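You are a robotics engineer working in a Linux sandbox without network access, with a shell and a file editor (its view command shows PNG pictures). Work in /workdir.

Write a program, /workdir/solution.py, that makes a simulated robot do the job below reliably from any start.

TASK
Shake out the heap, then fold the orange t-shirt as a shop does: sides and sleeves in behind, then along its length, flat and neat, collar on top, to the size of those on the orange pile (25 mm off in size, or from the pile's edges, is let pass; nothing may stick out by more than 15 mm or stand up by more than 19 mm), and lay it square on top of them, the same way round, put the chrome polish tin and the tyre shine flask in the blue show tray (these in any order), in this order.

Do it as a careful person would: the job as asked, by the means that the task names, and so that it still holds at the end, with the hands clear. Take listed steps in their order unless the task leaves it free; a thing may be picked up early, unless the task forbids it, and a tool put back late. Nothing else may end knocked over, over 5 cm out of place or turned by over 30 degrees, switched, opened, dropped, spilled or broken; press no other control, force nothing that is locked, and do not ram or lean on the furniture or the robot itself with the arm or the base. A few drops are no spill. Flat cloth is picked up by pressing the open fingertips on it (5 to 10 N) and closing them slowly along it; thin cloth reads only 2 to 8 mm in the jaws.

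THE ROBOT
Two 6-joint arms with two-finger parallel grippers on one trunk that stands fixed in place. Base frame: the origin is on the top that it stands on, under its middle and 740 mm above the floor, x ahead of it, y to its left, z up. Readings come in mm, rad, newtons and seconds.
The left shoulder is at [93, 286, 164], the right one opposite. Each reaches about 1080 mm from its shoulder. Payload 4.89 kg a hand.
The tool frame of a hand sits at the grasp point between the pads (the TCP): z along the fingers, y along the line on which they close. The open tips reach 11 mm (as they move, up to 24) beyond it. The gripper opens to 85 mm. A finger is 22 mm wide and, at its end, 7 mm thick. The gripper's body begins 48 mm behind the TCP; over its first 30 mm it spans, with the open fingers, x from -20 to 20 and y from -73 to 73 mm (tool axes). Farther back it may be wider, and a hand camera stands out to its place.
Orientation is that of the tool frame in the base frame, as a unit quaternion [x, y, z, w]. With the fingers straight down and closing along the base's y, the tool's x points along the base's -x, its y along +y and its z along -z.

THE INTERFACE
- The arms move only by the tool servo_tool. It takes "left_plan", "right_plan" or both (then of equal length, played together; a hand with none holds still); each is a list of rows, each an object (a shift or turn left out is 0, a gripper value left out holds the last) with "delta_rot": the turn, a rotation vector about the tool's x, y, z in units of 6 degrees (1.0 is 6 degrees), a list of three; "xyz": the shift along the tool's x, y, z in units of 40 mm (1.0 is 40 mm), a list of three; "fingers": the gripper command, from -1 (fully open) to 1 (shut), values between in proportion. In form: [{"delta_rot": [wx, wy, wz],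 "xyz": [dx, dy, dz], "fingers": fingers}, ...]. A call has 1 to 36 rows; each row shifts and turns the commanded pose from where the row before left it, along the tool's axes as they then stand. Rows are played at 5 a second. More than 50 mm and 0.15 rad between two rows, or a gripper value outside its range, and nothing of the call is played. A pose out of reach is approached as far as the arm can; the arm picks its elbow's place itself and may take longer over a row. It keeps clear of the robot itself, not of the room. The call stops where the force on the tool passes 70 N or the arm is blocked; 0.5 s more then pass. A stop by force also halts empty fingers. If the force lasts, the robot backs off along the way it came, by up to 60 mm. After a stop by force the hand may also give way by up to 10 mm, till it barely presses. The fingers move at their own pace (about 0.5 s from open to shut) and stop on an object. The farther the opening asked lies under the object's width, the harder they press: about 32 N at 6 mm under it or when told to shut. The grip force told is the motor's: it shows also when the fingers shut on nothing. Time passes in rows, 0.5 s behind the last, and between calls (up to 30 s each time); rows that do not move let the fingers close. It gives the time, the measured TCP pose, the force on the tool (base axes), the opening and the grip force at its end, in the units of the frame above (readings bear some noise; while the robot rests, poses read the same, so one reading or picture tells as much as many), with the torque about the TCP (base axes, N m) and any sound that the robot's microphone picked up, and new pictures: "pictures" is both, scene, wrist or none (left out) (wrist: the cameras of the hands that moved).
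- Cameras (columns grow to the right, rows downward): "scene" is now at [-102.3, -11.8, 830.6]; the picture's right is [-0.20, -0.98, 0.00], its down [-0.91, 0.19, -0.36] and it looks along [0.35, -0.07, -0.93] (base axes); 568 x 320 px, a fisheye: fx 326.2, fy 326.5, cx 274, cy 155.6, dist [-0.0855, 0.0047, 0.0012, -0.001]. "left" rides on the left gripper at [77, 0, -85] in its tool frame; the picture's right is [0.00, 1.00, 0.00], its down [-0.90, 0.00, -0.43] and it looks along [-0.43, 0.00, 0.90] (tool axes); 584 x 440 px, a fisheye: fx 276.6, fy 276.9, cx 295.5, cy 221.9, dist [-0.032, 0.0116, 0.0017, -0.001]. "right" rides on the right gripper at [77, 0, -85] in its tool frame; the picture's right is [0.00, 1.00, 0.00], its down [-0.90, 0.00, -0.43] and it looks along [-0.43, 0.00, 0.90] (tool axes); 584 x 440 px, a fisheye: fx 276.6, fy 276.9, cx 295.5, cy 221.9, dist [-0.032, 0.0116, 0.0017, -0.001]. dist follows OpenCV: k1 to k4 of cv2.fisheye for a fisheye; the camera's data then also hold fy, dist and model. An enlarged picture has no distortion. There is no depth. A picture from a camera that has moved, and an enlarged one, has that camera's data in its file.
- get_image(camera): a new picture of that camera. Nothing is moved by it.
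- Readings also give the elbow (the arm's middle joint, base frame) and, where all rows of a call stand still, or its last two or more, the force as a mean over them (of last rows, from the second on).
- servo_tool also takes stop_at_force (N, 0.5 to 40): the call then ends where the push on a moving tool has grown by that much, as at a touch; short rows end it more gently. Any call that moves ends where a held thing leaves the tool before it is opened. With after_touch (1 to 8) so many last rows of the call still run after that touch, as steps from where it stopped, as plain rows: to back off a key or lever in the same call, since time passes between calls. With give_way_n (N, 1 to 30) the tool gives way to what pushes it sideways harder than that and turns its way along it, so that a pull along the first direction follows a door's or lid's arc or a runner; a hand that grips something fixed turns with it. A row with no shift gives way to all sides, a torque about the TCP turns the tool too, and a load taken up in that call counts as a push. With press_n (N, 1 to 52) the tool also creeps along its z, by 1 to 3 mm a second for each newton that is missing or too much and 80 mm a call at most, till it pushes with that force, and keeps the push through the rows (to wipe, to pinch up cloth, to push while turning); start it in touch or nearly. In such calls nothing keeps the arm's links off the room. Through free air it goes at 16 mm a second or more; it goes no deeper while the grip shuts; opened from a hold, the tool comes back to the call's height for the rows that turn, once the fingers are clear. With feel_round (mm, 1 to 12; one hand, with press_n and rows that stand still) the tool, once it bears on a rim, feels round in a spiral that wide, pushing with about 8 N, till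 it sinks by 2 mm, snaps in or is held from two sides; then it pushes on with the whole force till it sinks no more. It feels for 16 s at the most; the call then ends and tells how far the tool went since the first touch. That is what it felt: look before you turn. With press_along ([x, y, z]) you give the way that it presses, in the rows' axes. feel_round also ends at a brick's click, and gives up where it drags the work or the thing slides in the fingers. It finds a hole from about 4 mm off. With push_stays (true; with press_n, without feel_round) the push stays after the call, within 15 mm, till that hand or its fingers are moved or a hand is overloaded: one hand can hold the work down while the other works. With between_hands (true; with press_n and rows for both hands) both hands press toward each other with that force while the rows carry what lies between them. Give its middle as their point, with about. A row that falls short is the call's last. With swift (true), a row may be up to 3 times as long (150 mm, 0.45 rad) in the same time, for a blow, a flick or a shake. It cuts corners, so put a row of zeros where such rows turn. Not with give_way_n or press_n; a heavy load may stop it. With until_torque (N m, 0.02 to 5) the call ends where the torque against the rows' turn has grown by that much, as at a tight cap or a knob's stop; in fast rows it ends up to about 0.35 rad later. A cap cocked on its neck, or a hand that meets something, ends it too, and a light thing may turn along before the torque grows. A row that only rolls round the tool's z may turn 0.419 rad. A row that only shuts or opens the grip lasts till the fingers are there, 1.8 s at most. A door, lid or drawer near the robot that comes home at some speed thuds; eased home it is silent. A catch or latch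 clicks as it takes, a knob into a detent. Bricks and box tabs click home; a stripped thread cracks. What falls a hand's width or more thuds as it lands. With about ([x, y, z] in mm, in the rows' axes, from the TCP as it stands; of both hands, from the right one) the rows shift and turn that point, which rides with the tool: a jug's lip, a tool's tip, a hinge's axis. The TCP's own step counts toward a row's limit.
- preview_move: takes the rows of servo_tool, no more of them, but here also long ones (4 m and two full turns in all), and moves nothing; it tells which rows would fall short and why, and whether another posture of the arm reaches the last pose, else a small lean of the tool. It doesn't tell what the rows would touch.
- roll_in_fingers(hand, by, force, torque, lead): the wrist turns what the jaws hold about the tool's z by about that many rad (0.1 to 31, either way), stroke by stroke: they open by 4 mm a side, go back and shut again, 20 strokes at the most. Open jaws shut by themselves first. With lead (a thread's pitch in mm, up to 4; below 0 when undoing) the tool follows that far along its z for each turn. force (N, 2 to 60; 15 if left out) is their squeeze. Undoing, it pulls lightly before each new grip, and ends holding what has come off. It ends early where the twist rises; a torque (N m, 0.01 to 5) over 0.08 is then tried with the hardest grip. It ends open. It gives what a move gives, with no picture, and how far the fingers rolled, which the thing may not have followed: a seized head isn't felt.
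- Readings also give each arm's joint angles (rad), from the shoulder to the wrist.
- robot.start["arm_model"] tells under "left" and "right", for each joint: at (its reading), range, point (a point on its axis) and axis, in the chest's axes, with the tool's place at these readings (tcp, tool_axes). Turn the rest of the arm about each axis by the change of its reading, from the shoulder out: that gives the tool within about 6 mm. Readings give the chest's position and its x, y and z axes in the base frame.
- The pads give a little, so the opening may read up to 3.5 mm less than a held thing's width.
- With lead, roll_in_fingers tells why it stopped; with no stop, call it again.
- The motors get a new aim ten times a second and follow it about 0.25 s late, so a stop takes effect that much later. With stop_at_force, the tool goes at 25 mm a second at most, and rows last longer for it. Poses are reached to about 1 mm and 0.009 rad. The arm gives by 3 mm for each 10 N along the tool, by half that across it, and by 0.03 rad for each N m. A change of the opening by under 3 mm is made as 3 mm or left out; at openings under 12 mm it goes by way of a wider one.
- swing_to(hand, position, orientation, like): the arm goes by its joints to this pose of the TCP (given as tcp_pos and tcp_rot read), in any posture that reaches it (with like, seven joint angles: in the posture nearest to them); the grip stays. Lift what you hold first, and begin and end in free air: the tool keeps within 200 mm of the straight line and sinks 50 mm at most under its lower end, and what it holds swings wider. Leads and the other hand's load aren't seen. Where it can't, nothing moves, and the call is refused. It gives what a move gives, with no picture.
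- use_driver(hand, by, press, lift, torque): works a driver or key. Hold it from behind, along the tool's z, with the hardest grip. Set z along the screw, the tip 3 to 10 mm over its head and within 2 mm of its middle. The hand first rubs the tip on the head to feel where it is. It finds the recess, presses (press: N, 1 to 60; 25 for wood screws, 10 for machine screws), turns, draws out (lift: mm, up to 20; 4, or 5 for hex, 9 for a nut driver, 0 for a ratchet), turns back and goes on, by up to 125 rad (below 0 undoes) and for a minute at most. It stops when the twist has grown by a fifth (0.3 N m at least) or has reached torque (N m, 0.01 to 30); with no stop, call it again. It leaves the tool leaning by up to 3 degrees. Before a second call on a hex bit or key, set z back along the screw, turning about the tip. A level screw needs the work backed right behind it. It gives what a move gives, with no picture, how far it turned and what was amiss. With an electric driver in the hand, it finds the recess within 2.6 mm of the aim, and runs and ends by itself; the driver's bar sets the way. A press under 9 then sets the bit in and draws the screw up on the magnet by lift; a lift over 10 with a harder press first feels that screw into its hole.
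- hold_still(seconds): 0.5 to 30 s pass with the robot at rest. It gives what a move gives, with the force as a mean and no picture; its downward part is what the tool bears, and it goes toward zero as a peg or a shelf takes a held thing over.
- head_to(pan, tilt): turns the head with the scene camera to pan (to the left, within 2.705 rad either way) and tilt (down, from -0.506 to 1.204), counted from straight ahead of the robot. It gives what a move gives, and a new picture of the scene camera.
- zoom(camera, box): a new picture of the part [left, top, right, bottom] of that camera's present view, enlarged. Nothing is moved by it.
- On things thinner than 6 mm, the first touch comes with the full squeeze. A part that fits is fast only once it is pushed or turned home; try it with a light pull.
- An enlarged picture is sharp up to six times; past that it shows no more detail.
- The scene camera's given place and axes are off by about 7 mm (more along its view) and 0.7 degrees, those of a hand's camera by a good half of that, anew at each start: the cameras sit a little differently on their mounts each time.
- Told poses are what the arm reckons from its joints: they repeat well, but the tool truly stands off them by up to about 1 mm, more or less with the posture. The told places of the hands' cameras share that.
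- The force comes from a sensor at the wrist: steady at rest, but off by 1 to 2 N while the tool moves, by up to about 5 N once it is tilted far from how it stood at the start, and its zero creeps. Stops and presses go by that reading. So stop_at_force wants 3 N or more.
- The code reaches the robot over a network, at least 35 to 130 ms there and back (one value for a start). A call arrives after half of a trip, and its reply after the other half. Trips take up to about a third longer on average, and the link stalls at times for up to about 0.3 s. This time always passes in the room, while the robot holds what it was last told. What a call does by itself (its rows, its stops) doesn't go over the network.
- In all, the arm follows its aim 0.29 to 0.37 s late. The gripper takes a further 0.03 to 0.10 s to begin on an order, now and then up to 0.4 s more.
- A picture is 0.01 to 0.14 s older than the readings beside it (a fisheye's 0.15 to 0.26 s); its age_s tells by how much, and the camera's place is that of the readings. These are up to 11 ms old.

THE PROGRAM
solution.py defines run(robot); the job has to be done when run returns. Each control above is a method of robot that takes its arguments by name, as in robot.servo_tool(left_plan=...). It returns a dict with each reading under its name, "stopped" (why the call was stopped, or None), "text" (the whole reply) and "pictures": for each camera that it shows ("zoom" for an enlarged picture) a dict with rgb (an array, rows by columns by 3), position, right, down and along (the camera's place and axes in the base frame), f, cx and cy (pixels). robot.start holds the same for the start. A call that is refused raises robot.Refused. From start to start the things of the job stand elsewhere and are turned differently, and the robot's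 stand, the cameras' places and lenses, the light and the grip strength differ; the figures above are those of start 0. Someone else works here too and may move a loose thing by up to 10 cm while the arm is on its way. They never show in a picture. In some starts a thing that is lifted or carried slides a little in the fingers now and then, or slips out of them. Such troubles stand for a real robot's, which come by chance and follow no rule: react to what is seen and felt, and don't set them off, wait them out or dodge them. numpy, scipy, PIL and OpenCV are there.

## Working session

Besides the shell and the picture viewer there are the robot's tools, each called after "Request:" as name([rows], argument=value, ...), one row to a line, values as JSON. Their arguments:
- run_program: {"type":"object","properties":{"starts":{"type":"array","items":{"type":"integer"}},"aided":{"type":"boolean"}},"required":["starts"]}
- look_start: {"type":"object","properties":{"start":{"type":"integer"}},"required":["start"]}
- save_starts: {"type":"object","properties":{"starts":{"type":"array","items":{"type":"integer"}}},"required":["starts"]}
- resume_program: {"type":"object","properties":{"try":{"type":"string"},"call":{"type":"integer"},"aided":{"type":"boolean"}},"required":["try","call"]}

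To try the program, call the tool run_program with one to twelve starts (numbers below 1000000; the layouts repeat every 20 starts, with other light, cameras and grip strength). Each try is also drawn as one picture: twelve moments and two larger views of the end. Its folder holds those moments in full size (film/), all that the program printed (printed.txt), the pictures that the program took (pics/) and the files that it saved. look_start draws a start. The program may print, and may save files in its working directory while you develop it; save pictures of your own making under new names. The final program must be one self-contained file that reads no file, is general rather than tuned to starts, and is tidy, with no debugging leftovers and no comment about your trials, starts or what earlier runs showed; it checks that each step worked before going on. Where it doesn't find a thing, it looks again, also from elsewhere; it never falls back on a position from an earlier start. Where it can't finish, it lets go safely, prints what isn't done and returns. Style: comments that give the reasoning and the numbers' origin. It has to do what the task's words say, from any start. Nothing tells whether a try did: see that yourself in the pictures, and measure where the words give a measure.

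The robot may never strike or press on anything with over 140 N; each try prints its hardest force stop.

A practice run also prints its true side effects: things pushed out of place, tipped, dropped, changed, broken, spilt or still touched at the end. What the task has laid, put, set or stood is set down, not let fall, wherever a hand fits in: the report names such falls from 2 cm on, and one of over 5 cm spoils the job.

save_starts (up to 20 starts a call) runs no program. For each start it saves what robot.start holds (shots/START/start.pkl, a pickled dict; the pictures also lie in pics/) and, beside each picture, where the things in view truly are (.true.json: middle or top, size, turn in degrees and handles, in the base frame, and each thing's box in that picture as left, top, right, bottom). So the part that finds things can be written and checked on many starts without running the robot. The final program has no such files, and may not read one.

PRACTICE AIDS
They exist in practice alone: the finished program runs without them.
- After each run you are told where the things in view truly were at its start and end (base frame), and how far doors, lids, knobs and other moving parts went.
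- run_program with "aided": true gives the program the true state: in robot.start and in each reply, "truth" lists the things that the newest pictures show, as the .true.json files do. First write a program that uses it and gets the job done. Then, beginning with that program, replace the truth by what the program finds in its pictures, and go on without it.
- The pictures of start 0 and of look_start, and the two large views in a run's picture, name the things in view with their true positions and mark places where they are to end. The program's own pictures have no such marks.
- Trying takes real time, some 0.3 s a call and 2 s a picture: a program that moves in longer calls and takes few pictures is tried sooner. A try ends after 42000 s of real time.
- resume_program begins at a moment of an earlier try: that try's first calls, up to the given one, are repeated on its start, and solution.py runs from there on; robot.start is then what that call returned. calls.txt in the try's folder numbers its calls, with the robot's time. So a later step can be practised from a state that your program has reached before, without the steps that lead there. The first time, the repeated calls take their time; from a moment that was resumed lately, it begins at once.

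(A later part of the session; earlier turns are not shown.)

View /workdir/w/t1.png

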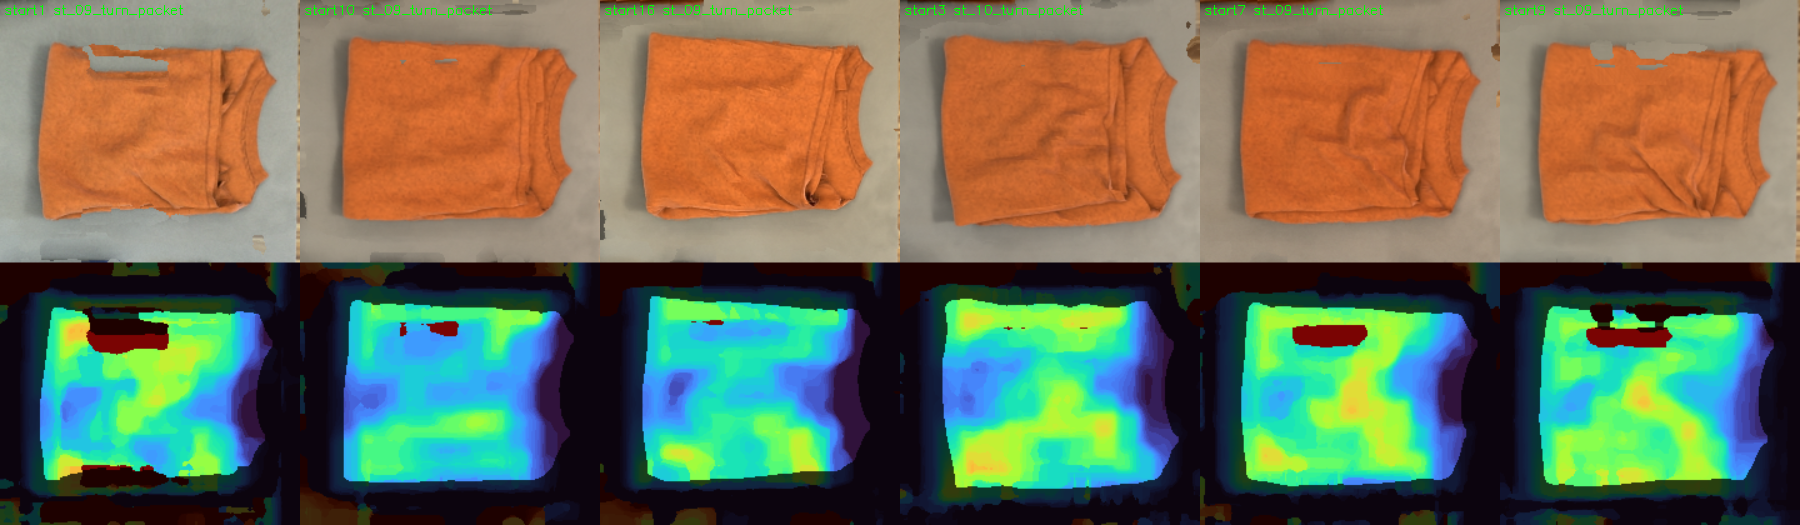

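View /workdir/w/t2.png

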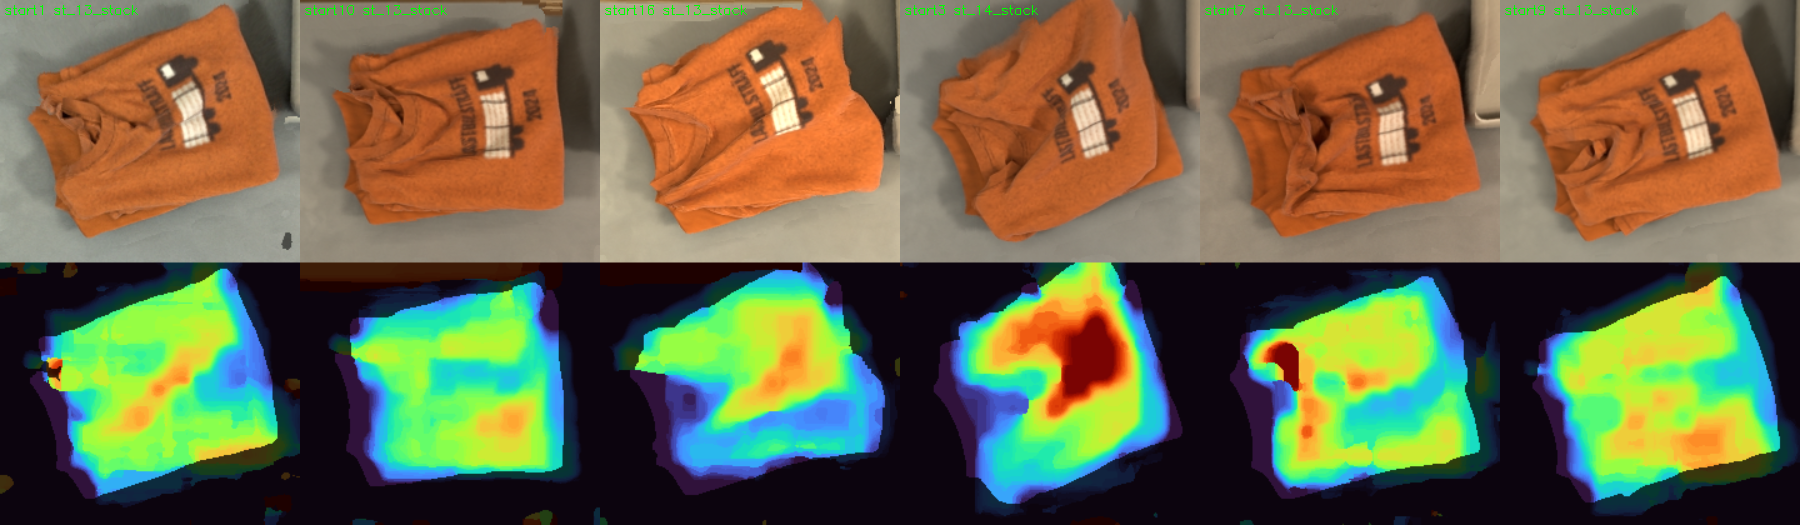

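View /workdir/w/t3.png

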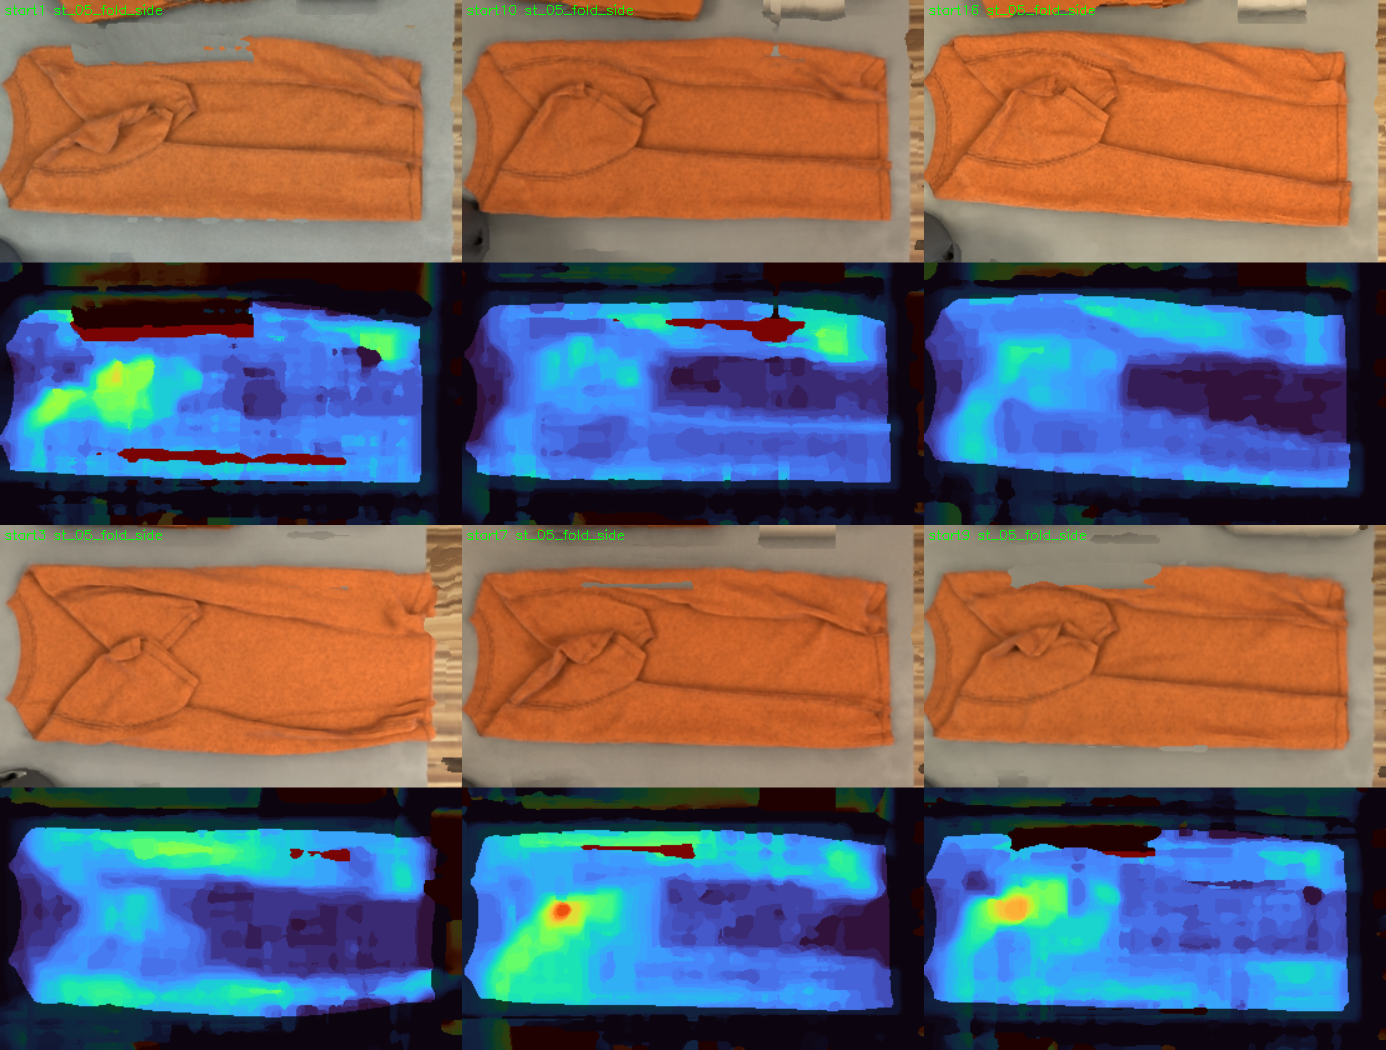

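```bash
cd /workdir/sim; cat go.sh; wc -l *.py; cat c2.py ops.py; for k in 1 2 3 4 5 6 7 8; do echo "#### k$k"; cat k$k.py; done | cut -c1-220
```

```text
export OMP_NUM_THREADS=1 OPENBLAS_NUM_THREADS=1; cd /workdir/sim; (python3 $1 0 > /tmp/l0 2>&1 & python3 $1 1 > /tmp/l1 2>&1; wait); cat /tmp/l0 /tmp/l1; python3 -c "
from cl import *
sheet(pickle.load(open('/tmp/o0.pkl','rb'))+pickle.load(open('/tmp/o1.pkl','rb')),${2:-8}); im=cv2.imread('/workdir/w/t.png'); cv2.imwrite('/workdir/w/t.png',cv2.resize(im,None,fx=${3:-.5},fy=${3:-.5},interpolation=cv2.INTER_AREA))"
   75 c2.py
  125 cl.py
   13 k1.py
   11 k2.py
   32 k3.py
   13 k4.py
   25 k5.py
   10 k6.py
   27 k7.py
   16 k8.py
   33 ops.py
    4 sh.py
    9 t1.py
   11 t2.py
   12 t3.py
   14 t4.py
   14 t5.py
   12 t6.py
   16 t7.py
   14 t8.py
  486 total
from ops import *
import cl
S=28.6
def gmesh(h):
    half=[(229,0),(229,400),(291,372),(352,490),(229,586),(76,667),(40,649)]
    poly=np.array(half+[(0,645)]+[(-x,y) for x,y in half[::-1]],np.float32); cl.POLY=poly
    B=[]
    for a,b in zip(poly,np.roll(poly,-1,0)):
        n=max(1,int(round(np.linalg.norm(b-a)/h))); B+=[a+(b-a)*i/n for i in range(n)]
    I=[(i*h,j*h) for i in range(-30,31) for j in range(50) if cv2.pointPolygonTest(poly,(float(i*h),float(j*h)),True)>0.55*h]
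    P=np.vstack([B,I]).astype(float); rs=np.random.RandomState(0)
    T=Delaunay(P+rs.randn(*P.shape)*0.05).simplices
    def ar(t): a,b=P[t[1]]-P[t[0]],P[t[2]]-P[t[0]]; return abs(a[0]*b[1]-a[1]*b[0])/2
    return P,np.array([t for t in T if cv2.pointPolygonTest(poly,tuple(map(float,P[t].mean(0))),True)>1 and ar(t)>20])
cl.mesh=gmesh
def make(h=S,**k): return Sim(h,**{'k':4e5,'dt':7e-4,**k})
def pinch2(s,a,b,w=40):
    """a,b: material points"""
    s.pinch({'L':(s.at(*a)[:2].copy(),0),'R':(s.at(*b)[:2].copy(),0)},w); return s.grips['L']['p'].copy(),s.grips['R']['p'].copy()
def zfold(s,xf=143,turnL=290,turnR=290,beyond=45,w=280):
    L,R=pinch2(s,(xf,600),(xf,20)); L=L+7*Y; R=R-7*Y; L[2]=R[2]=0; L[0]=R[0]=xf
    def two(t,z,zr=None): return {'L':L+X*t+z*Z,'R':R+X*t+(zr or z)*Z}
    s.move(two(-50,120),300); s.move(two(-130,330),400); s.move(two(-70,515),400); s.move(two(-70,500),40)
    s.move(two(-w-beyond,turnL,turnR)); s.wait(0.1); s.move(two(-150,135)); s.move(two(-40,30)); s.move(two(0,6),150); s.release()
def prof(s,ys): return [tuple(np.round(edges(s,y)).astype(int).tolist()) for y in ys]
def scoop2(s,y,layers=2,inset=27):
    a,b=edges(s,y); return press(s,{'R':np.array([a+inset,y]),'L':np.array([b-inset,y])},layers,(27,15))
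def path(s,g,st,speed=240):
    for y,z in st: s.move({h:g[h]+Y*y+Z*z for h in g},speed)
def hem(s): return [s.at(x,0).round().astype(int).tolist() for x in (-229,0,229)]
def widths(s,n=6):
    ys=np.linspace(s.X[:,1].min()+20,s.X[:,1].max()-55,n); return [int(np.diff(np.round(edges(s,y)))[0]) for y in ys]
def edges(s,y):
    a,b=s.X[s.e[:,0]],s.X[s.e[:,1]]; m=(a[:,1]-y)*(b[:,1]-y)<0; t=(y-a[m,1])/(b[m,1]-a[m,1]); x=a[m,0]+t*(b[m,0]-a[m,0]); return x.min(),x.max()
class Shell(Sim):
    """bending torque proportional to the angle"""
    def __init__(s,h,c=20,**k):
        Sim.__init__(s,h,c=0,**k); P=s.P; E={}
        for t in s.T:
            for i in range(3): E.setdefault(tuple(sorted((t[i],t[(i+1)%3]))),[]).append(t[(i+2)%3])
        H=np.array([(a,b,o[0],o[1]) for (a,b),o in E.items() if len(o)==2]); s.H=H
        e=P[H[:,1]]-P[H[:,0]]; l=np.linalg.norm(e,axis=1); e/=l[:,None]; hs=[];ts=[]
        for j in (2,3):
            d=P[H[:,j]]-P[H[:,0]]; hs.append(np.abs(d[:,0]*e[:,1]-d[:,1]*e[:,0])); ts.append((d*e).sum(1)/l)
        s.h1,s.h2=hs; area=cv2.contourArea(cl.POLY)/s.n; s.kb=G/area*c**3*l/((hs[0]+hs[1])/2); m=len(H); r=np.arange(m)
        def M(j,t): return sp.csr_matrix((np.r_[np.ones(m),-(1-t),-t],(np.tile(r,3),np.r_[H[:,j],H[:,0],H[:,1]])),(m,s.n))
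        s.M1,s.M2=M(2,ts[0]),M(3,ts[1]); s.M1t,s.M2t=s.M1.T.tocsr(),s.M2.T.tocsr(); s.th0=np.zeros(m); s.Q=s.Q*0; s.k4=0; s.plast=None
    def load(s,f): s.X,s.V,s.sgn,s.th0=pickle.load(open(f,'rb')); s.age=99; s.grips={}; s.k4=0
    def save(s,f): pickle.dump((s.X,s.V,s.sgn,s.th0),open(f,'wb'))
    def sub(s):
        if s.k4%2==0:
            X=s.X; e=X[s.H[:,1]]-X[s.H[:,0]]; e/=np.sqrt(dot(e,e))[:,None]
            n1=cross(e,s.M1@X); n2=cross(s.M2@X,e); n1/=np.sqrt(dot(n1,n1))[:,None]+1e-9; n2/=np.sqrt(dot(n2,n2))[:,None]+1e-9
            th=np.arctan2(dot(cross(n2,n1),e),dot(n1,n2)); th=s.th0+(th-s.th0+np.pi)%(2*np.pi)-np.pi; T=-s.kb*(th+0.5*(th-s.th0)); s.th0=th
            s.Fb=s.M1t@(n1*(T/s.h1)[:,None])+s.M2t@(n2*(T/s.h2)[:,None])
        s.k4+=1; s.V+=s.Fb*s.dt; Sim.sub(s)
HEX=mesh
def make(h=S,grid=True,**k):
    cl.mesh=gmesh; gmesh(h)
    if not grid: cl.mesh=HEX
    return Shell(h,**{'k':4e5,'dt':7e-4,**k})
ENS=[dict(h=20,grid=1,c=29,mu=0.4,muc=1.0),dict(h=20,grid=0,c=28,mu=0.45,muc=1.0)]
def heights(s,z0=0):
    lo=s.X[:,:2].min(0)-4; n=(np.ptp(s.X[:,:2],axis=0)/4+3).astype(int); H=np.zeros(n)
    for a in np.linspace(0,1,8):
        for b in np.linspace(0,1-a,8):
            p=s.X[s.T[:,0]]*a+s.X[s.T[:,1]]*b+s.X[s.T[:,2]]*(1-a-b); i=((p[:,:2]-lo)/4).astype(int); np.maximum.at(H,(i[:,0],i[:,1]),p[:,2]-z0)
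    v=H[H>0.5]; return 'h50/90/max %d/%d/%d'%tuple(np.percentile(v,[50,90,100]))
def rep(s,n=6): return '%s %s %s'%(widths(s,n),s.info().split(' top')[0],heights(s))
def hemrep(s): y0=s.X[:,1].min(); return 'hem %s'%[(int(s.at(x,0)[0]),int(s.at(x,0)[1]-y0)) for x in (-229,0,229)]
def align(s,side=1,ys=None):
    y0,y1=s.X[:,1].min(),s.X[:,1].max(); ys=np.linspace(y0+50,y1-70,7); p=np.polyfit(ys,[edges(s,y)[side] for y in ys],1)
    r=Rot.from_euler('z',np.arctan(p[0])); s.X=r.apply(s.X); s.X[:,1]-=s.X[:,1].min(); s.X[:,0]-=np.mean([edges(s,y)[side] for y in ys-y0]); s.age=99
def pin(s,spec,layers,r): return press(s,spec,layers,r)
def rz(d): return Rot.from_euler('z',d,degrees=True)
from cl import *
Z=np.array([0,0,1.]); X=np.array([1.,0,0]); Y=np.array([0,1.,0])
def tuck(s,sg,xf,w=40,H=225,over=30):
    L=s.at(sg*xf,612)[:2].copy(); R=s.at(sg*xf,15)[:2].copy(); L[0]=R[0]=s.at(0,300)[0]+sg*xf
    s.pinch({'L':(L,0),'R':(R,0)},w); o=sg*X; L=s.grips['L']['p']+5*Y; R=s.grips['R']['p']-5*Y
    two=lambda t,z:{'L':L+o*t+z*Z,'R':R+o*t+z*Z}
    s.move(two(-30,45)); s.move(two(-(H-35),H)); s.move(two(-20,30)); s.move(two(over,4)); s.release()
def edges(s,y):
    m=np.abs(s.X[:,1]-y)<12; return s.X[m,0].min(),s.X[m,0].max()
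def arc(s,a,b,hf=0.42,n=8,speed=240,zend=6,rot=None):
    """a,b: hand->point; half-ellipse"""
    for i in range(1,n+1):
        t=np.pi*i/n
        s.move({h:a[h]+(b[h]-a[h])*(1-np.cos(t))/2+Z*(np.sin(t)*hf*np.linalg.norm(b[h]-a[h])+zend*i/n) for h in a},speed)
def side_over(s,sg,xf=139,loop=22):
    x0=s.at(0,300)[0]; tip=s.at(sg*335,505).copy(); hem=s.at(sg*215,14).copy()
    s.pinch({'L':(tip[:2],0),'R':(hem[:2],0)},40); a={h:s.grips[h]['p'].copy() for h in 'LR'}
    b={h:np.array([x0+sg*(2*xf+loop)-(a[h][0]-x0),a[h][1],a[h][2]]) for h in a}
    arc(s,a,b,zend=10); s.release()
def press(s,spec,layers,r=(13,13),z0=0,depth=99):
    """press a patch flat and clamp it"""
    top=z0+1.5+(layers-1)*s.th+1; n=int(0.35/s.dt)
    for k in range(n):
        for p in spec.values():
            m=(np.abs(s.X[:,0]-p[0])<r[0]+4)&(np.abs(s.X[:,1]-p[1])<r[1]+4); c=top+max(0,40*(1-k/n*1.3))
            z=s.X[:,2]+s.V[:,2]*s.dt; o=m&(z>c); s.V[o,2]=np.maximum((c-s.X[o,2])/s.dt,-250); s.V[o,:2]*=0.5
        s.sub()
    for h,p in spec.items():
        i=np.where((np.abs(s.X[:,0]-p[0])<r[0])&(np.abs(s.X[:,1]-p[1])<r[1]))[0]; q=np.array([p[0],p[1],z0+1.5])
        s.grips[h]=dict(i=i,p=q,R=Rot.identity(),loc=s.X[i]-q,goal=s.X[i].copy())
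    return {h:s.grips[h]['p'].copy() for h in spec}
def rx(d): return Rot.from_euler('x',d,degrees=True)
def ry(d): return Rot.from_euler('y',d,degrees=True)
#### k1
from c2 import *
import sys
out=[]; part=int(sys.argv[1])
for (h,grid,c,mu,muc) in [(S,1,12,0.4,1.0),(S,1,17,0.4,1.0),(S,1,23,0.4,1.0),(20,1,17,0.4,1.0),(20,0,17,0.4,1.0),(20,1,23,0.5,1.0),(S,0,17,0.4,0.8),(20,0,23,0.5,0.8)][part::2]:
    t0=time.time(); s=make(h,grid,c=c,mu=mu,muc=muc)
    zfold(s,143,250,250,55,275); r='%s Z250 %s %s'%((h,grid,c,mu,muc),widths(s),s.info()); s.draw(r); s.save(f'/tmp/s{part}.pkl')
    g=scoop2(s,305); path(s,g,[(25,95),(133,190),(175,190),(-110,190),(-250,85),(-285,10)]); s.release()
    r+='\n    h190 %s %s hem-fold %d'%(widths(s),s.info(),s.at(0,0)[1]-s.X[:,1].min()); s.draw('h190'); out+=s.shots
    s=make(h,grid,c=c,mu=mu,muc=muc); zfold(s); r+='\n    Z290 %s %s'%(widths(s),s.info()); s.draw('Z290',el=-90)
    g=scoop2(s,312); path(s,g,[(15,90),(90,200),(150,270),(30,270),(-155,130),(-290,10)]); s.release()
    r+='\n    h270 %s %s hem-fold %d'%(widths(s),s.info(),s.at(0,0)[1]-s.X[:,1].min()); s.draw('h270'); out+=s.shots
    print(r,'wall %.0f'%(time.time()-t0),flush=True)
pickle.dump(out,open(f'/tmp/o{part}.pkl','wb'))
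#### k2
from c2 import *
import sys
out=[]; part=int(sys.argv[1]); t0=time.time()
s=make(**ENS[part]); zfold(s,133,295,280,45); print('strip',rep(s),prof(s,[20,300,600])); s.save(f'strip{part}.pkl'); s.draw('strip')
for y1,h1,h2 in [(140,160,190),(170,190,200),(110,130,215)]:
    s.load(f'strip{part}.pkl'); y0=s.at(0,0)[1]
    g=scoop2(s,y0+y1); path(s,g,[(10,h1*.5),(y1*.6,h1),(y1*.6-20,y1),(-.4*y1-30,10)]); s.release(); s.draw('t1')
    r='y1 %d: %s %s'%(y1,rep(s),hemrep(s)); f=s.X[:,1].min(); yg=s.X[:,1].max()-352; d=yg-f
    g=scoop2(s,yg); path(s,g,[(-.3*d,.65*h2),(-d,h2),(-1.5*d,.7*h2),(-2*d-10,10)]); s.release(); s.draw('t2'); s.draw('t2',el=-90); s.draw('side',az=90,el=3)
    print(r,'\n    d',int(d),rep(s),hemrep(s),'fold at',int(s.X[:,1].min()-y0),flush=True); s.save(f'pack{part}_{y1}.pkl')
pickle.dump(s.shots[1:],open(f'/tmp/o{part}.pkl','wb')); print(time.time()-t0)
#### k3
from c2 import *
import sys
part=int(sys.argv[1]); t0=time.time()
s=make(**ENS[part])
# face up; near fold line x=-xf; lay away (+x)
xf=140; L,R=pinch2(s,(-xf,600),(-xf,20)); L=L+7*Y; R=R-7*Y; L[2]=R[2]=0; L[0]=R[0]=0
two=lambda t,z,tr=None,zr=None:{'L':L+X*t+z*Z,'R':R+X*(t if tr is None else tr)+(zr or z)*Z}
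s.move(two(-90,120),300); s.move(two(-100,400),400); s.move(two(-330,520,-230),400); s.wait(.3); s.move(two(-345,490,-235),100)
s.move(two(-235,372)); s.move(two(-50,185)); s.move(two(110,30)); s.move(two(140,10),150); s.release()
print('A',rep(s),prof(s,[20,300,600]),s.at(0,300).round()); s.draw('A'); s.save(f'A{part}.pkl')
for loop in (20,):
    x0=s.at(0,300)[0]; far=edges(s,300)[1]
    tip=s.at(338,485)[:2].copy(); hm=s.at(215,14)[:2].copy(); s.pinch({'L':(tip,0),'R':(hm,0)},40); a={h:s.grips[h]['p'].copy() for h in 'LR'}
    fold=far-286+loop/2; b={h:np.array([2*fold-a[h][0],a[h][1],a[h][2]]) for h in a}
    b={h:b[h]-X*loop for h in b}
    arc(s,a,b,zend=12); s.release(); print('B',rep(s),prof(s,[20,300,600])); s.draw('B'); s.save(f'B{part}.pkl')
y0=s.X[:,1].min(); top=s.X[:,1].max(); g=scoop2(s,y0+18); d=top-362-(y0+18)
drag=300; f=d-drag
path(s,g,[(-60,50),(f-.8*d,.55*d),(f-.3*d,.85*d),(f+.3*d,.85*d),(f+.75*d,.5*d),(f+d-25,25)]); s.release()
print('hem',rep(s),hemrep(s)); s.draw('hem'); s.save(f'H{part}.pkl')
# page turn by the far edge
y0,y1=s.X[:,1].min(),s.X[:,1].max(); xa,xb=edges(s,(y0+y1)/2)
g=press(s,{'R':np.array([xb-27,y0+30]),'L':np.array([xb-27,y1-85])},4,(27,15)); w=xb-xa-27
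for t in np.linspace(0,np.pi,7)[1:]:
    s.move({h:g[h]+X*(-w*(1-np.cos(t)))+Z*(w*.97*np.sin(t)+5) for h in g},rot=ry(-np.degrees(t)*.5))
s.release(); print('page',rep(s),hemrep(s)); s.draw('page')
# flip end over end
s.load(f'H{part}.pkl'); g=scoop2(s,y1-90,4); t=y1-90-y0
for q in np.linspace(0,np.pi,7)[1:]:
    s.move({h:g[h]+Y*(-t*(1-np.cos(q)))+Z*((t+30)*np.sin(q)+5) for h in g},rot=rx(np.degrees(q)))
s.release(); print('flip',rep(s),hemrep(s)); s.draw('flip'); s.draw('flip',az=90,el=3)
pickle.dump(s.shots,open(f'/tmp/o{part}.pkl','wb')); print(time.time()-t0)
#### k4
from c2 import *
import sys
SH=[]; part=int(sys.argv[1]); t0=time.time()
for name,back,top in (('b70',70,0),('b95',95,-10)):
    s=make(**ENS[part])
    L,R=pinch2(s,(-143,612),(-215,14)); span=np.hypot(*(L-R)[:2]); F=0
    yR=14; yL=yR+(L[1]-R[1])+10
    def two(uL,zL,uR,zR): return {'L':np.array([uL,yL,zL]),'R':np.array([uR,yR,zR])}
    s.move(two(-150,150,-200,200),300); s.move(two(-200,480,-200,550),400); s.move(two(-520,520,-390,590),400); s.wait(.2)
    s.move(two(-520,485,-390,555),150); s.move(two(-390,385,-385,458)); s.move(two(-180,185,-180,258)); s.move(two(-30,35,top-10,95))
    s.move(two(-5,14,top-35,62),150); s.move(two(0,10,-back,16),150); s.release()
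    print('A',name,rep(s),prof(s,[20,150,300,450,600]),hemrep(s),s.at(-352,490).round(),s.at(0,300).round()); s.draw('A'+name); s.save(f'A{name}{part}.pkl'); SH+=s.shots
pickle.dump(s.shots if 0 else SH,open(f'/tmp/o{part}.pkl','wb')); print(time.time()-t0)
#### k5
from c2 import *
import sys
part=int(sys.argv[1]); t0=time.time(); s=make(**ENS[part])
for hf,short in ((0.42,0),(0.3,0)):
    s.load(f'Ab70{part}.pkl'); align(s)
    W=282
    tip=s.at(352,490)[:2]+[18,-4]; hm=s.at(229,0)[:2]+[20,14]; s.pinch({'L':(tip,0),'R':(hm,0)},40); a={h:s.grips[h]['p'].copy() for h in 'LR'}
    b={h:np.array([-2*W-a[h][0]-14,a[h][1],a[h][2]]) for h in a}
    arc(s,a,b,hf=hf,zend=12); s.release(); print('B',hf,rep(s),prof(s,[20,150,300,450,600]),hemrep(s)); s.draw('B')
    if hf==0.42: s.save(f'B{part}.pkl')
for mode in ('v','u'):
    s.load(f'B{part}.pkl'); top=s.X[:,1].max(); y0=min(s.at(100,0)[1],s.at(-100,0)[1]); xa,xb=edges(s,40)
    if mode=='v': g=press(s,{'R':np.array([xa+40,y0+20]),'L':np.array([xb-40,y0+20])},2,(12,20))
    else: g=scoop2(s,y0+18)
    d=top-362-(y0+18); drag=290; f=d-drag
    path(s,g,[(-60,50),(f-.8*d,.55*d),(f-.3*d,.85*d),(f+.3*d,.85*d),(f+.75*d,.5*d),(f+d-25,25)]); s.release()
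    print('hem',mode,rep(s),hemrep(s),'top moved',round(top-s.X[:,1].max()),'gap',round(s.X[:,1].max()-s.at(0,0)[1])); s.draw('hem'+mode); s.save(f'H{mode}{part}.pkl')
for mode in ('two','one'):
    s.load(f'Hv{part}.pkl'); lo,hi=s.X.min(0),s.X.max(0); c=(lo+hi)/2; c[2]=0
    spec={'R':c[:2]+[0,-130],'L':c[:2]+[0,70]} if mode=='two' else {'L':c[:2]+[0,-15]}
    g=press(s,spec,3,(42,11))
    for k in range(1,7):
        r=rz(-15*k); s.move({h:c+r.apply(g[h]-c) for h in g},200,rot=r)
    s.release(); s.X=rz(90).apply(s.X-c)+c; print('rot',mode,rep(s),hemrep(s)); s.draw('rot'+mode); s.save(f'T{mode}{part}.pkl')
pickle.dump(s.shots,open(f'/tmp/o{part}.pkl','wb')); print(time.time()-t0)
#### k6
from c2 import *
import sys
part=int(sys.argv[1]); t0=time.time(); s=make(**ENS[part])
s.load(f'B{part}.pkl'); top=s.X[:,1].max(); y0=s.at(0,0)[1]; xa,xb=edges(s,40)
g=press(s,{'R':np.array([xa+40,y0+20]),'L':np.array([xb-40,y0+20])},2,(12,20)); print(top,y0,g)
d=top-368-(y0+20); drag=290; f=d-drag
for y,z in [(-60,50),(f-.8*d,.55*d),(f-.3*d,.85*d),(f+.3*d,.85*d),(f+.75*d,.5*d),(f+d-25,25)]:
    path(s,g,[(y,z)]); print(round(y),round(z),'top',s.X[:,1].max().round(),'hem',s.at(0,0).round(),'min',s.X[:,1].min().round(),s.at(0,645).round()); s.draw('',az=90,el=3,c=(0,200,100))
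s.release(); print('top',s.X[:,1].max().round(),'hem',s.at(0,0).round(),'min',s.X[:,1].min().round(),rep(s)); s.draw('',az=90,el=3,c=(0,200,100))
pickle.dump(s.shots,open(f'/tmp/o{part}.pkl','wb')); print(time.time()-t0)
#### k7
from c2 import *
import sys
part=int(sys.argv[1]); t0=time.time(); s=make(**ENS[part])
def hemfold(name,st,drag=290):
    s.load(f'B{part}.pkl'); top=s.X[:,1].max(); y0=s.at(0,0)[1]; xa,xb=edges(s,40)
    g=press(s,{'R':np.array([xa+40,y0+20]),'L':np.array([xb-40,y0+20])},2,(12,20))
    for i,(y,z) in enumerate(st):
        s.move({h:g[h]+Y*y+Z*z for h in g},rot=rx(-90))
    s.release(); print(name,'drag',round(top-s.X[:,1].max()),'gap',round(s.X[:,1].max()-s.at(0,0)[1]),'hem',s.at(0,0)[1].round(),rep(s)); s.draw(name)
hemfold('a',[(-50,60),(-220,170),(-90,255),(70,255),(190,160),(245,45)]); s.save(f'H{part}.pkl')
hemfold('b',[(-50,60),(-220,170),(-90,225),(70,225),(190,140),(245,45)])
hemfold('c',[(-50,60),(-230,130),(-120,180),(70,180),(190,120),(245,45)])
def frame(th,be,sg):
    # pitch th about x (collar end up and over), no edge bend in the model
    return rx(th)
for nose,over in ((45,0),(20,0),(45,25)):
    s.load(f'H{part}.pkl'); y0,y1=s.X[:,1].min(),s.X[:,1].max(); hemy=s.at(0,0)[1]; yg=hemy-22
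    g=scoop2(s,yg,4); t=yg-y0; 
    st=[(-20,110,25),(-90,t+30,50),(-130,t+70,90)]
    for y,z,th in st: s.move({h:g[h]+Y*y+Z*z for h in g},rot=rx(th))
    E=-420  # final place of the grips
    st=[(E+t-25,t+65,180-nose),(E+t-25,t-10,180-nose),(E+90,90,180-nose),(E-over,25,180-nose),(E,3,180)]
    for i,(y,z,th) in enumerate(st):
        s.move({h:g[h]+Y*y+Z*z for h in g},rot=rx(th))
        if i==3: s.draw('',az=90,el=3)
    s.release(); print('flip',nose,over,rep(s),'grip to collar',round(y1-yg),'->',round(yg+E-s.X[:,1].min()),hemrep(s)); s.draw('flip')
pickle.dump(s.shots,open(f'/tmp/o{part}.pkl','wb')); print(time.time()-t0)
#### k8
from c2 import *
import sys
part=int(sys.argv[1]); t0=time.time(); s=make(**ENS[part])
# model frame: collar at +y at the start, travel towards -y
for name,thmax,cg in (('145',145,115),('185',185,115),('185c',185,95)):
    s.load(f'H{part}.pkl'); y0,y1=s.X[:,1].min(),s.X[:,1].max(); yg=y1-cg
    print('gap',round(y1-s.at(0,0)[1]),'len',round(y1-y0))
    g=scoop2(s,yg,4); t=yg-y0; E=-420
    st=[(-20,110,18),(-90,t+30,45),(-130,t+110,90),(-150,t+110,thmax),(E+t-25,t+65,min(thmax,160)),(E+t-25,t-10,145),(E+90,90,150),(E,25,160),(E,3,180)]
    for i,(y,z,th) in enumerate(st):
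        if i==3:
            for a in np.linspace(90,thmax,7)[1:]: s.move({h:g[h]+Y*y+Z*(z+.1*(a%2)) for h in g},rot=rx(a)); s.wait(0.25)
        else: s.move({h:g[h]+Y*y+Z*z for h in g},rot=rx(th))
        if i in (2,3,5,7): s.draw('',az=90,el=8)
    s.release(); print('flip',name,rep(s),'grip to collar',cg,'->',round(yg+E-s.X[:,1].min()),hemrep(s)); s.draw('flip')
pickle.dump(s.shots,open(f'/tmp/o{part}.pkl','wb')); print(time.time()-t0)
```

```bash
cd /workdir/sim; cat cl.py | cut -c1-260; for k in 5 6 7 8; do echo "#### t$k"; cat t$k.py; done | cut -c1-220
```

```text
"""Rough own cloth model (mm, s, unit vertex mass) to screen fold paths."""
import numpy as np, cv2, time, scipy.sparse as sp, pickle
from scipy.spatial import Delaunay, cKDTree
from scipy.spatial.transform import Rotation as Rot
G=9810.
HALF=[(229,0),(229,415),(291,395),(352,515),(85,650),(75,665),(40,648)]
POLY=np.array(HALF+[(0,645)]+[(-x,y) for x,y in HALF[::-1]],np.float32)
def mesh(h):
    B=[]
    for a,b in zip(POLY,np.roll(POLY,-1,0)):
        n=max(1,int(round(np.linalg.norm(b-a)/h))); B+=[a+(b-a)*i/n for i in range(n)]
    I=[(x,y+(i%2)*h/2) for i,x in enumerate(np.arange(-30,31)*h*0.866) for y in np.arange(0,50)*h]
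    I=[p for p in I if cv2.pointPolygonTest(POLY,(float(p[0]),float(p[1])),True)>0.55*h]
    P=np.vstack([B,I]).astype(float); rs=np.random.RandomState(0)
    T=Delaunay(P+rs.randn(*P.shape)*0.01).simplices
    def ar(t): a,b=P[t[1]]-P[t[0]],P[t[2]]-P[t[0]]; return abs(a[0]*b[1]-a[1]*b[0])/2
    return P,np.array([t for t in T if cv2.pointPolygonTest(POLY,tuple(map(float,P[t].mean(0))),True)>1 and ar(t)>10])
def dot(a,b): return np.einsum('ij,ij->i',a,b)
def cross(a,b): return np.stack([a[:,1]*b[:,2]-a[:,2]*b[:,1],a[:,2]*b[:,0]-a[:,0]*b[:,2],a[:,0]*b[:,1]-a[:,1]*b[:,0]],1)
class Sim:
    def __init__(s,h=17,c=16,mu=0.6,muc=0.5,th=3.5,k=6e5,dt=6e-4):
        s.P,s.T=P,T=mesh(h); n=s.n=len(P); s.h=h; s.mu,s.muc,s.th,s.k,s.dt=mu,muc,th,k,dt
        E={}
        for t in T:
            for i in range(3): E.setdefault(tuple(sorted((t[i],t[(i+1)%3]))),[]).append(t[(i+2)%3])
        e=np.array(list(E)); s.e=e; m=len(e); s.L=np.linalg.norm(P[e[:,0]]-P[e[:,1]],axis=1)
        s.D=sp.csr_matrix((np.r_[np.ones(m),-np.ones(m)],(np.r_[np.arange(m),np.arange(m)],np.r_[e[:,0],e[:,1]])),(m,n)); s.Dt=s.D.T.tocsr()
        def cot(o,a,b): a,b=P[a]-P[o],P[b]-P[o]; return a@b/abs(a[0]*b[1]-a[1]*b[0])
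        rows=[];cols=[];vals=[];r=0
        for (a,b),o in E.items():
            if len(o)<2: continue
            c1,c2,c3,c4=cot(a,b,o[0]),cot(a,b,o[1]),cot(b,a,o[0]),cot(b,a,o[1])
            l2=((P[a]-P[b])**2).sum(); A=l2/2*(1/(c1+c3)+1/(c2+c4))
            K=np.array([c3+c4,c1+c2,-c1-c3,-c2-c4])*np.sqrt(1/A)
            rows+=[r]*4; cols+=[a,b,o[0],o[1]]; vals+=list(K); r+=1
        K=sp.csr_matrix((vals,(rows,cols)),(r,n)); area=cv2.contourArea(POLY)/n
        s.Q=(K.T@K).tocsr()*(G/area*c**3)
        s.X=np.c_[P,np.full(n,1.5)]; s.V=np.zeros((n,3)); s.boxes=[]; s.grips={}; s.t=0; s.shots=[]
        s.cen=P[T].mean(1); s.age=99; s.sgn={}
    def broad(s):
        X=s.X; C=X[s.T].mean(1); M=cKDTree(X).sparse_distance_matrix(cKDTree(C),s.h*0.62+s.th+6,output_type='ndarray')
        i,j=M['i'],M['j']; ok=((s.P[i]-s.cen[j])**2).sum(1)>(1.9*s.h)**2; i,j=i[ok],j[ok]
        t=s.T[j]; a=X[t[:,0]]; e1=X[t[:,1]]-a; e2=X[t[:,2]]-a; N=cross(e1,e2); A=np.sqrt(dot(N,N))+1e-9; N/=A[:,None]; d=X[i]-a
        w1=dot(cross(d,e2),N)/A; w2=dot(cross(e1,d),N)/A; W=np.stack([1-w1-w2,w1,w2],1); h=dot(d,N)
        ok=(W.min(1)>-0.2)&(np.abs(h)<s.th+7); i,j,t,N,W,h=i[ok],j[ok],t[ok],N[ok],W[ok],h[ok]
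        W=np.maximum(W,0); W/=W.sum(1)[:,None]; key=i*10000+j; sg=np.sign(h)
        if len(s.sgn) and len(s.sgn[0]):
            k0,s0=s.sgn; p=np.clip(np.searchsorted(k0,key),0,len(k0)-1); old=(k0[p]==key)&(np.abs(h)<s.th*0.7); sg=np.where(old,s0[p],sg)
        o=np.argsort(key); s.sgn=(key[o],sg[o]); s.N=N*sg[:,None]; m=len(i); r=np.arange(m)
        s.C=sp.csr_matrix((np.r_[np.ones(m),-W.T.ravel()],(np.tile(r,4),np.r_[i,t.T.ravel()])),(m,s.n)); s.Ct=s.C.T.tocsr(); s.age=0
    def sub(s):
        X,V,dt=s.X,s.V,s.dt
        if s.age>=8: s.broad()
        s.age+=1
        d=s.D@X; l=np.sqrt(dot(d,d)); d/=l[:,None]
        F=-(s.Dt@(d*(s.k*(l-s.L)+120*dot(s.D@V,d))[:,None]))-s.Q@(X+0.0005*V); F[:,2]-=G; F-=3.0*V
        if s.C.shape[0]:
            pen=s.th-dot(s.C@X,s.N); rv=s.C@V; vn=dot(rv,s.N); fn=np.where(pen>0,np.maximum(0,3e4*pen-40*vn),0)
            vt=rv-vn[:,None]*s.N; sp_=np.sqrt(dot(vt,vt))+1e-9
            F+=s.Ct@(s.N*fn[:,None]-vt*(np.minimum(s.muc*fn/sp_,220))[:,None])
        V+=F*dt
        z=X[:,2]+V[:,2]*dt; floor=np.full(s.n,1.5); 
        for (x0,x1,y0,y1,top) in s.boxes:
            g=np.stack([X[:,0]-x0,x1-X[:,0],X[:,1]-y0,y1-X[:,1]],1); k=g.argmin(1); ins=g.min(1)
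            on=(ins>0)&(X[:,2]>top-3); floor[on]=top+1.5
            side=(ins>0)&~on; 
            if side.any():
                nn=np.array([[-1,0,0],[1,0,0],[0,-1,0],[0,1,0.]])[k[side]]; X[side]+=nn*ins[side,None]; V[side]-=nn*np.minimum(0,dot(V[side],nn))[:,None]
        J=np.maximum(0,floor-z)/dt; V[:,2]+=np.minimum(J,300+np.maximum(0,-V[:,2])); vt=np.hypot(V[:,0],V[:,1])+1e-9
        V[:,:2]*=np.maximum(0,1-s.mu*J/vt)[:,None]
        for g in s.grips.values(): V[g['i']]=(g['goal']-X[g['i']])/dt
        X+=V*dt; s.t+=dt
    def wait(s,t):
        for g in s.grips.values(): g['goal']=s.X[g['i']].copy()
        for _ in range(int(t/s.dt)): s.sub()
    def pinch(s,spec,w=45,top_only=False):
        """spec: name -> (xy, closing direction angle). Folds what lies between the tips up into a ridge."""
        for h,(p,a) in spec.items():
            y=np.array([np.cos(a),np.sin(a),0]); x=np.array([-y[1],y[0],0]); p=np.array([p[0],p[1],0.]); d=s.X-p
            i=np.where((np.abs(d@x)<12)&(np.abs(d@y)<w/2))[0]; z0=s.X[i,2].min(); b=d[i]@y; dz=np.minimum(s.X[i,2]-z0,12); p[2]=z0
            tgt=p+np.outer(d[i]@x,x)+np.outer(np.sign(b)*np.minimum(np.abs(b),2+dz*0.8),y); tgt[:,2]=z0+dz+(w/2-np.abs(b))*0.9
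            s.grips[h]=dict(i=i,a=s.X[i].copy(),b=tgt,p=p,R=Rot.identity(),loc=tgt-p)
        n=int(0.4/s.dt)
        for k in range(1,n+1):
            for g in s.grips.values():
                if 'a' in g: g['goal']=g['a']+(g['b']-g['a'])*k/n
            s.sub()
        for g in s.grips.values(): g.pop('a',None)
    def clamp(s,spec,r=14):
        for h,p in spec.items():
            i=np.where(np.abs(s.X[:,:2]-p[:2]).max(1)<r)[0]; p=np.array([p[0],p[1],s.X[i,2].min()])
            s.grips[h]=dict(i=i,p=p,R=Rot.identity(),loc=s.X[i]-p,goal=s.X[i].copy())
    def move(s,goal,speed=240,rot=None):
        p0={h:s.grips[h]['p'].copy() for h in goal}; R0={h:s.grips[h]['R'] for h in goal}
        n=max(1,int(max(max(np.linalg.norm(np.array(goal[h])-p0[h]) for h in goal)/speed,0.15)/s.dt)); A={}
        for h in goal:
            g=s.grips[h]; R1=R0[h] if rot is None else (rot[h] if isinstance(rot,dict) else rot); w=(R1*R0[h].inv()).as_rotvec()
            A[h]=(Rot.from_rotvec(np.outer(np.arange(1,n+1)/n,w))*R0[h]).as_matrix(); g['R']=R1
        for k in range(n):
            for h in goal:
                g=s.grips[h]; g['p']=p0[h]+(np.array(goal[h])-p0[h])*(k+1)/n; g['goal']=g['p']+g['loc']@A[h][k].T
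            s.sub()
    def release(s,t=0.7): s.grips={}; s.wait(t)
    def at(s,x,y): return s.X[np.argmin(((s.P-[x,y])**2).sum(1))]
    def save(s,f): pickle.dump((s.X,s.V,s.sgn),open(f,'wb'))
    def load(s,f): s.X,s.V,s.sgn=pickle.load(open(f,'rb')); s.age=99; s.grips={}
    def draw(s,text='',az=0,el=90,c=None,sc=0.55,size=(400,400)):
        az,el=np.radians([az,el]); f=np.array([-np.sin(az)*np.cos(el),np.cos(az)*np.cos(el),-np.sin(el)]); r=np.array([np.cos(az),np.sin(az),0]); d=np.cross(f,r)
        c=(s.X.max(0)+s.X.min(0))/2 if c is None else np.array(c,float); im=np.full((size[1],size[0],3),150,np.uint8)
        pr=lambda X:(np.stack([(X-c)@r*sc+size[0]/2,(X-c)@d*sc+size[1]/2],-1)*16).astype(np.int32)
        for (x0,x1,y0,y1,top) in s.boxes: cv2.polylines(im,[pr(np.array([[x0,y0,top],[x1,y0,top],[x1,y1,top],[x0,y1,top]],float))],True,(0,0,0),1,cv2.LINE_AA,4)
        Q=pr(s.X); t=s.X[s.T]; N=cross(t[:,1]-t[:,0],t[:,2]-t[:,0]); N/=np.linalg.norm(N,axis=1)[:,None]
        a,b=s.P[s.T[:,1]]-s.P[s.T[:,0]],s.P[s.T[:,2]]-s.P[s.T[:,0]]; N*=np.sign(a[:,0]*b[:,1]-a[:,1]*b[:,0])[:,None]; Lt=-f+0.6*r-0.5*d; Lt/=np.linalg.norm(Lt)
        for j in np.argsort(-(t.mean(1)@f)):
            front=N[j]@f<0; col=np.array([40,120,250] if front else [230,150,60.])
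            if abs(s.cen[j,0])>229: col=col*[1,1.5,1]
            cv2.fillConvexPoly(im,Q[s.T[j]],tuple(map(float,np.clip(col*(0.3+0.7*abs(N[j]@Lt)),0,255))),8,4)
        for g in s.grips.values(): cv2.circle(im,tuple(map(int,pr(g['p'])//16)),4,(0,0,0),-1)
        cv2.putText(im,text,(4,14),0,0.45,(0,0,0),1); s.shots.append(im)
    def info(s):
        e=np.ptp(s.X,axis=0); return '%dx%d top %d mean %d'%(e[0],e[1],s.X[:,2].max(),s.X[:,2].mean())
def sheet(a,cols,f='/workdir/w/t.png'):
    h,w=a[0].shape[:2]; W=np.zeros(((len(a)+cols-1)//cols*h,cols*w,3),np.uint8)
    for i,x in enumerate(a): W[i//cols*h:i//cols*h+h,i%cols*w:i%cols*w+w]=x
    cv2.imwrite(f,W)
#### t5
from ops import *
import sys
c=float(sys.argv[1]); s=Sim(c=c)
for H in (130,200):
    s.load('strip%d.pkl'%c); y=s.X[:,1].max()-355; a,b=edges(s,y); y0=s.X[:,1].min()
    A=press(s,{'L':(b-18,y),'R':(a+18,y)},2); L=A['L']+3*X; R=A['R']-3*X
    two=lambda t,z:{'L':L+t*Y+z*Z,'R':R+t*Y+z*Z}
    s.move(two(30,H)); he=s.X[:,1].min()-y; s.move(two(he-100,H)); s.draw('up',az=60,el=20); s.move(two(he-330,H*0.5)); s.move(two(he-380,14)); s.release(); s.draw(s.info()+' %d'%he); s.draw('below',el=-90); s.save('roll
s.load('strip%d.pkl'%c); y=s.X[:,1].max()-355; a,b=edges(s,y)
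A=press(s,{'L':(b-65,y),'R':(a+65,y)},2); L=A['L']+2*X; R=A['R']-2*X
two=lambda t,z:{'L':L+t*Y+z*Z,'R':R+t*Y+z*Z}
s.move(two(30,60)); s.move(two(200,300)); s.move(two(300,420)); s.wait(0.8); s.draw('up',az=40,el=15)
s.move(two(-90,30)); s.move(two(-140,12)); s.release(); s.draw(s.info()); s.draw('below',el=-90)
pickle.dump(s.shots,open('sh%d.pkl'%c,'wb'))
#### t6
from ops import *
import sys
c=float(sys.argv[1]); s=Sim(c=c)
for ang,back in ((80,100),(45,100),(80,120)):
    s.boxes=[]; s.load('roll%d_130.pkl'%c); y=s.X[:,1].max()-back; a,b=edges(s,y); y0=s.X[:,1].min(); xm=(a+b)/2
    s.boxes=[(xm+320-140,xm+320+140,y0+200,y0+560,39)]
    A=press(s,{'L':(b-20,y),'R':(a+20,y)},4); L=A['L']; R=A['R']
    two=lambda x,t,z,n=0:{'L':L+(x-n)*X+t*Y+z*Z,'R':R+(x+n)*X+t*Y+z*Z}
    s.move(two(0,0,22,10),60,rot={'L':ry(-ang),'R':ry(ang)})
    s.move(two(0,-40,150,6)); s.move(two(0,-170,330,4)); s.move(two(320,-75,340,4)); s.wait(0.6); s.draw('up',az=130,el=15)
    s.move(two(320,-60,290,4)); s.move(two(320,100,130,4)); s.move(two(320,200,62,8)); s.draw('down',az=130,el=25); s.release(1); s.draw(s.info())
pickle.dump(s.shots,open('sh%d.pkl'%c,'wb'))
#### t7
from ops import *
import sys
c=float(sys.argv[1]); s=Sim(c=c)
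def widths(s):
    y1=s.X[:,1].max(); y0=s.X[:,1].min()
    return ' '.join('%d'%np.ptp(s.X[np.abs(s.X[:,1]-y)<25,0]) for y in (y0+30,(y0+y1)/2,y1-70))
for H,b_,top in ((170,170,0),(170,170,1),(120,190,0),(120,190,1),(80,200,1)):
    s.load('strip%d.pkl'%c); y=s.X[:,1].max()-355; a,b=edges(s,y); y0=s.X[:,1].min()
    A=press(s,{'L':(b-20,y),'R':(a+20,y)},2); L=A['L']+3*X; R=A['R']-3*X
    if top:
        for g in s.grips.values():
            m=np.abs(s.P[g['i'],0])<135; g['i']=g['i'][m]; g['loc']=g['loc'][m]; g['goal']=g['goal'][m]
    two=lambda t,z:{'L':L+t*Y+z*Z,'R':R+t*Y+z*Z}
    s.move(two(25,H*0.5)); s.move(two(H*0.7,H)); s.move(two(b_,H)); he=s.X[:,1].min()-y; s.move(two(he-150,H)); s.move(two(he-290,H*0.45)); s.move(two(he-325,14)); s.release(); s.draw(s.info()+' %d'%he); s.draw('below '+
    print(c,H,b_,top,s.info(),int(he),widths(s))
pickle.dump(s.shots,open('sh%d.pkl'%c,'wb'))
#### t8
from ops import *
import sys
h=int(sys.argv[1]); out=[]
for (mu,muc,a,b) in [(0.6,0.5,0,0),(0.6,0.5,40,0),(0.6,0.5,40,20),(0.4,0.8,40,0)]:
    s=Sim(h,mu=mu,muc=muc); xf=135
    s.pinch({'L':(np.array([xf,612.]),0),'R':(np.array([xf,15.]),0)},40)
    L=s.grips['L']['p']+4*Y; R=s.grips['R']['p']-4*Y
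    two=lambda t,z:{'L':L+X*t+z*Z,'R':R+X*t+z*Z}
    s.move(two(-60,120),400); s.move(two(-120,330),400); s.move(two(-50,500),400); s.wait(0.5); s.draw('hang',az=90,el=20)
    s.move(two(-270-a,250-b)); s.draw('rev',az=0,el=5)
    s.move(two(-120,110)); s.draw('mid',az=0,el=5); s.move(two(-20,25)); s.move(two(20,4)); s.release()
    t='%s %s'%((mu,muc,a,b),s.info()); print(t,[tuple(np.round(edges(s,y)).astype(int).tolist()) for y in (20,200,400,580)],s.at(-229,0).round(),s.at(229,0).round(),flush=True)
    s.draw(t); s.draw('',el=-90); out+=s.shots
pickle.dump(out,open(f'sh{h}.pkl','wb'))
```

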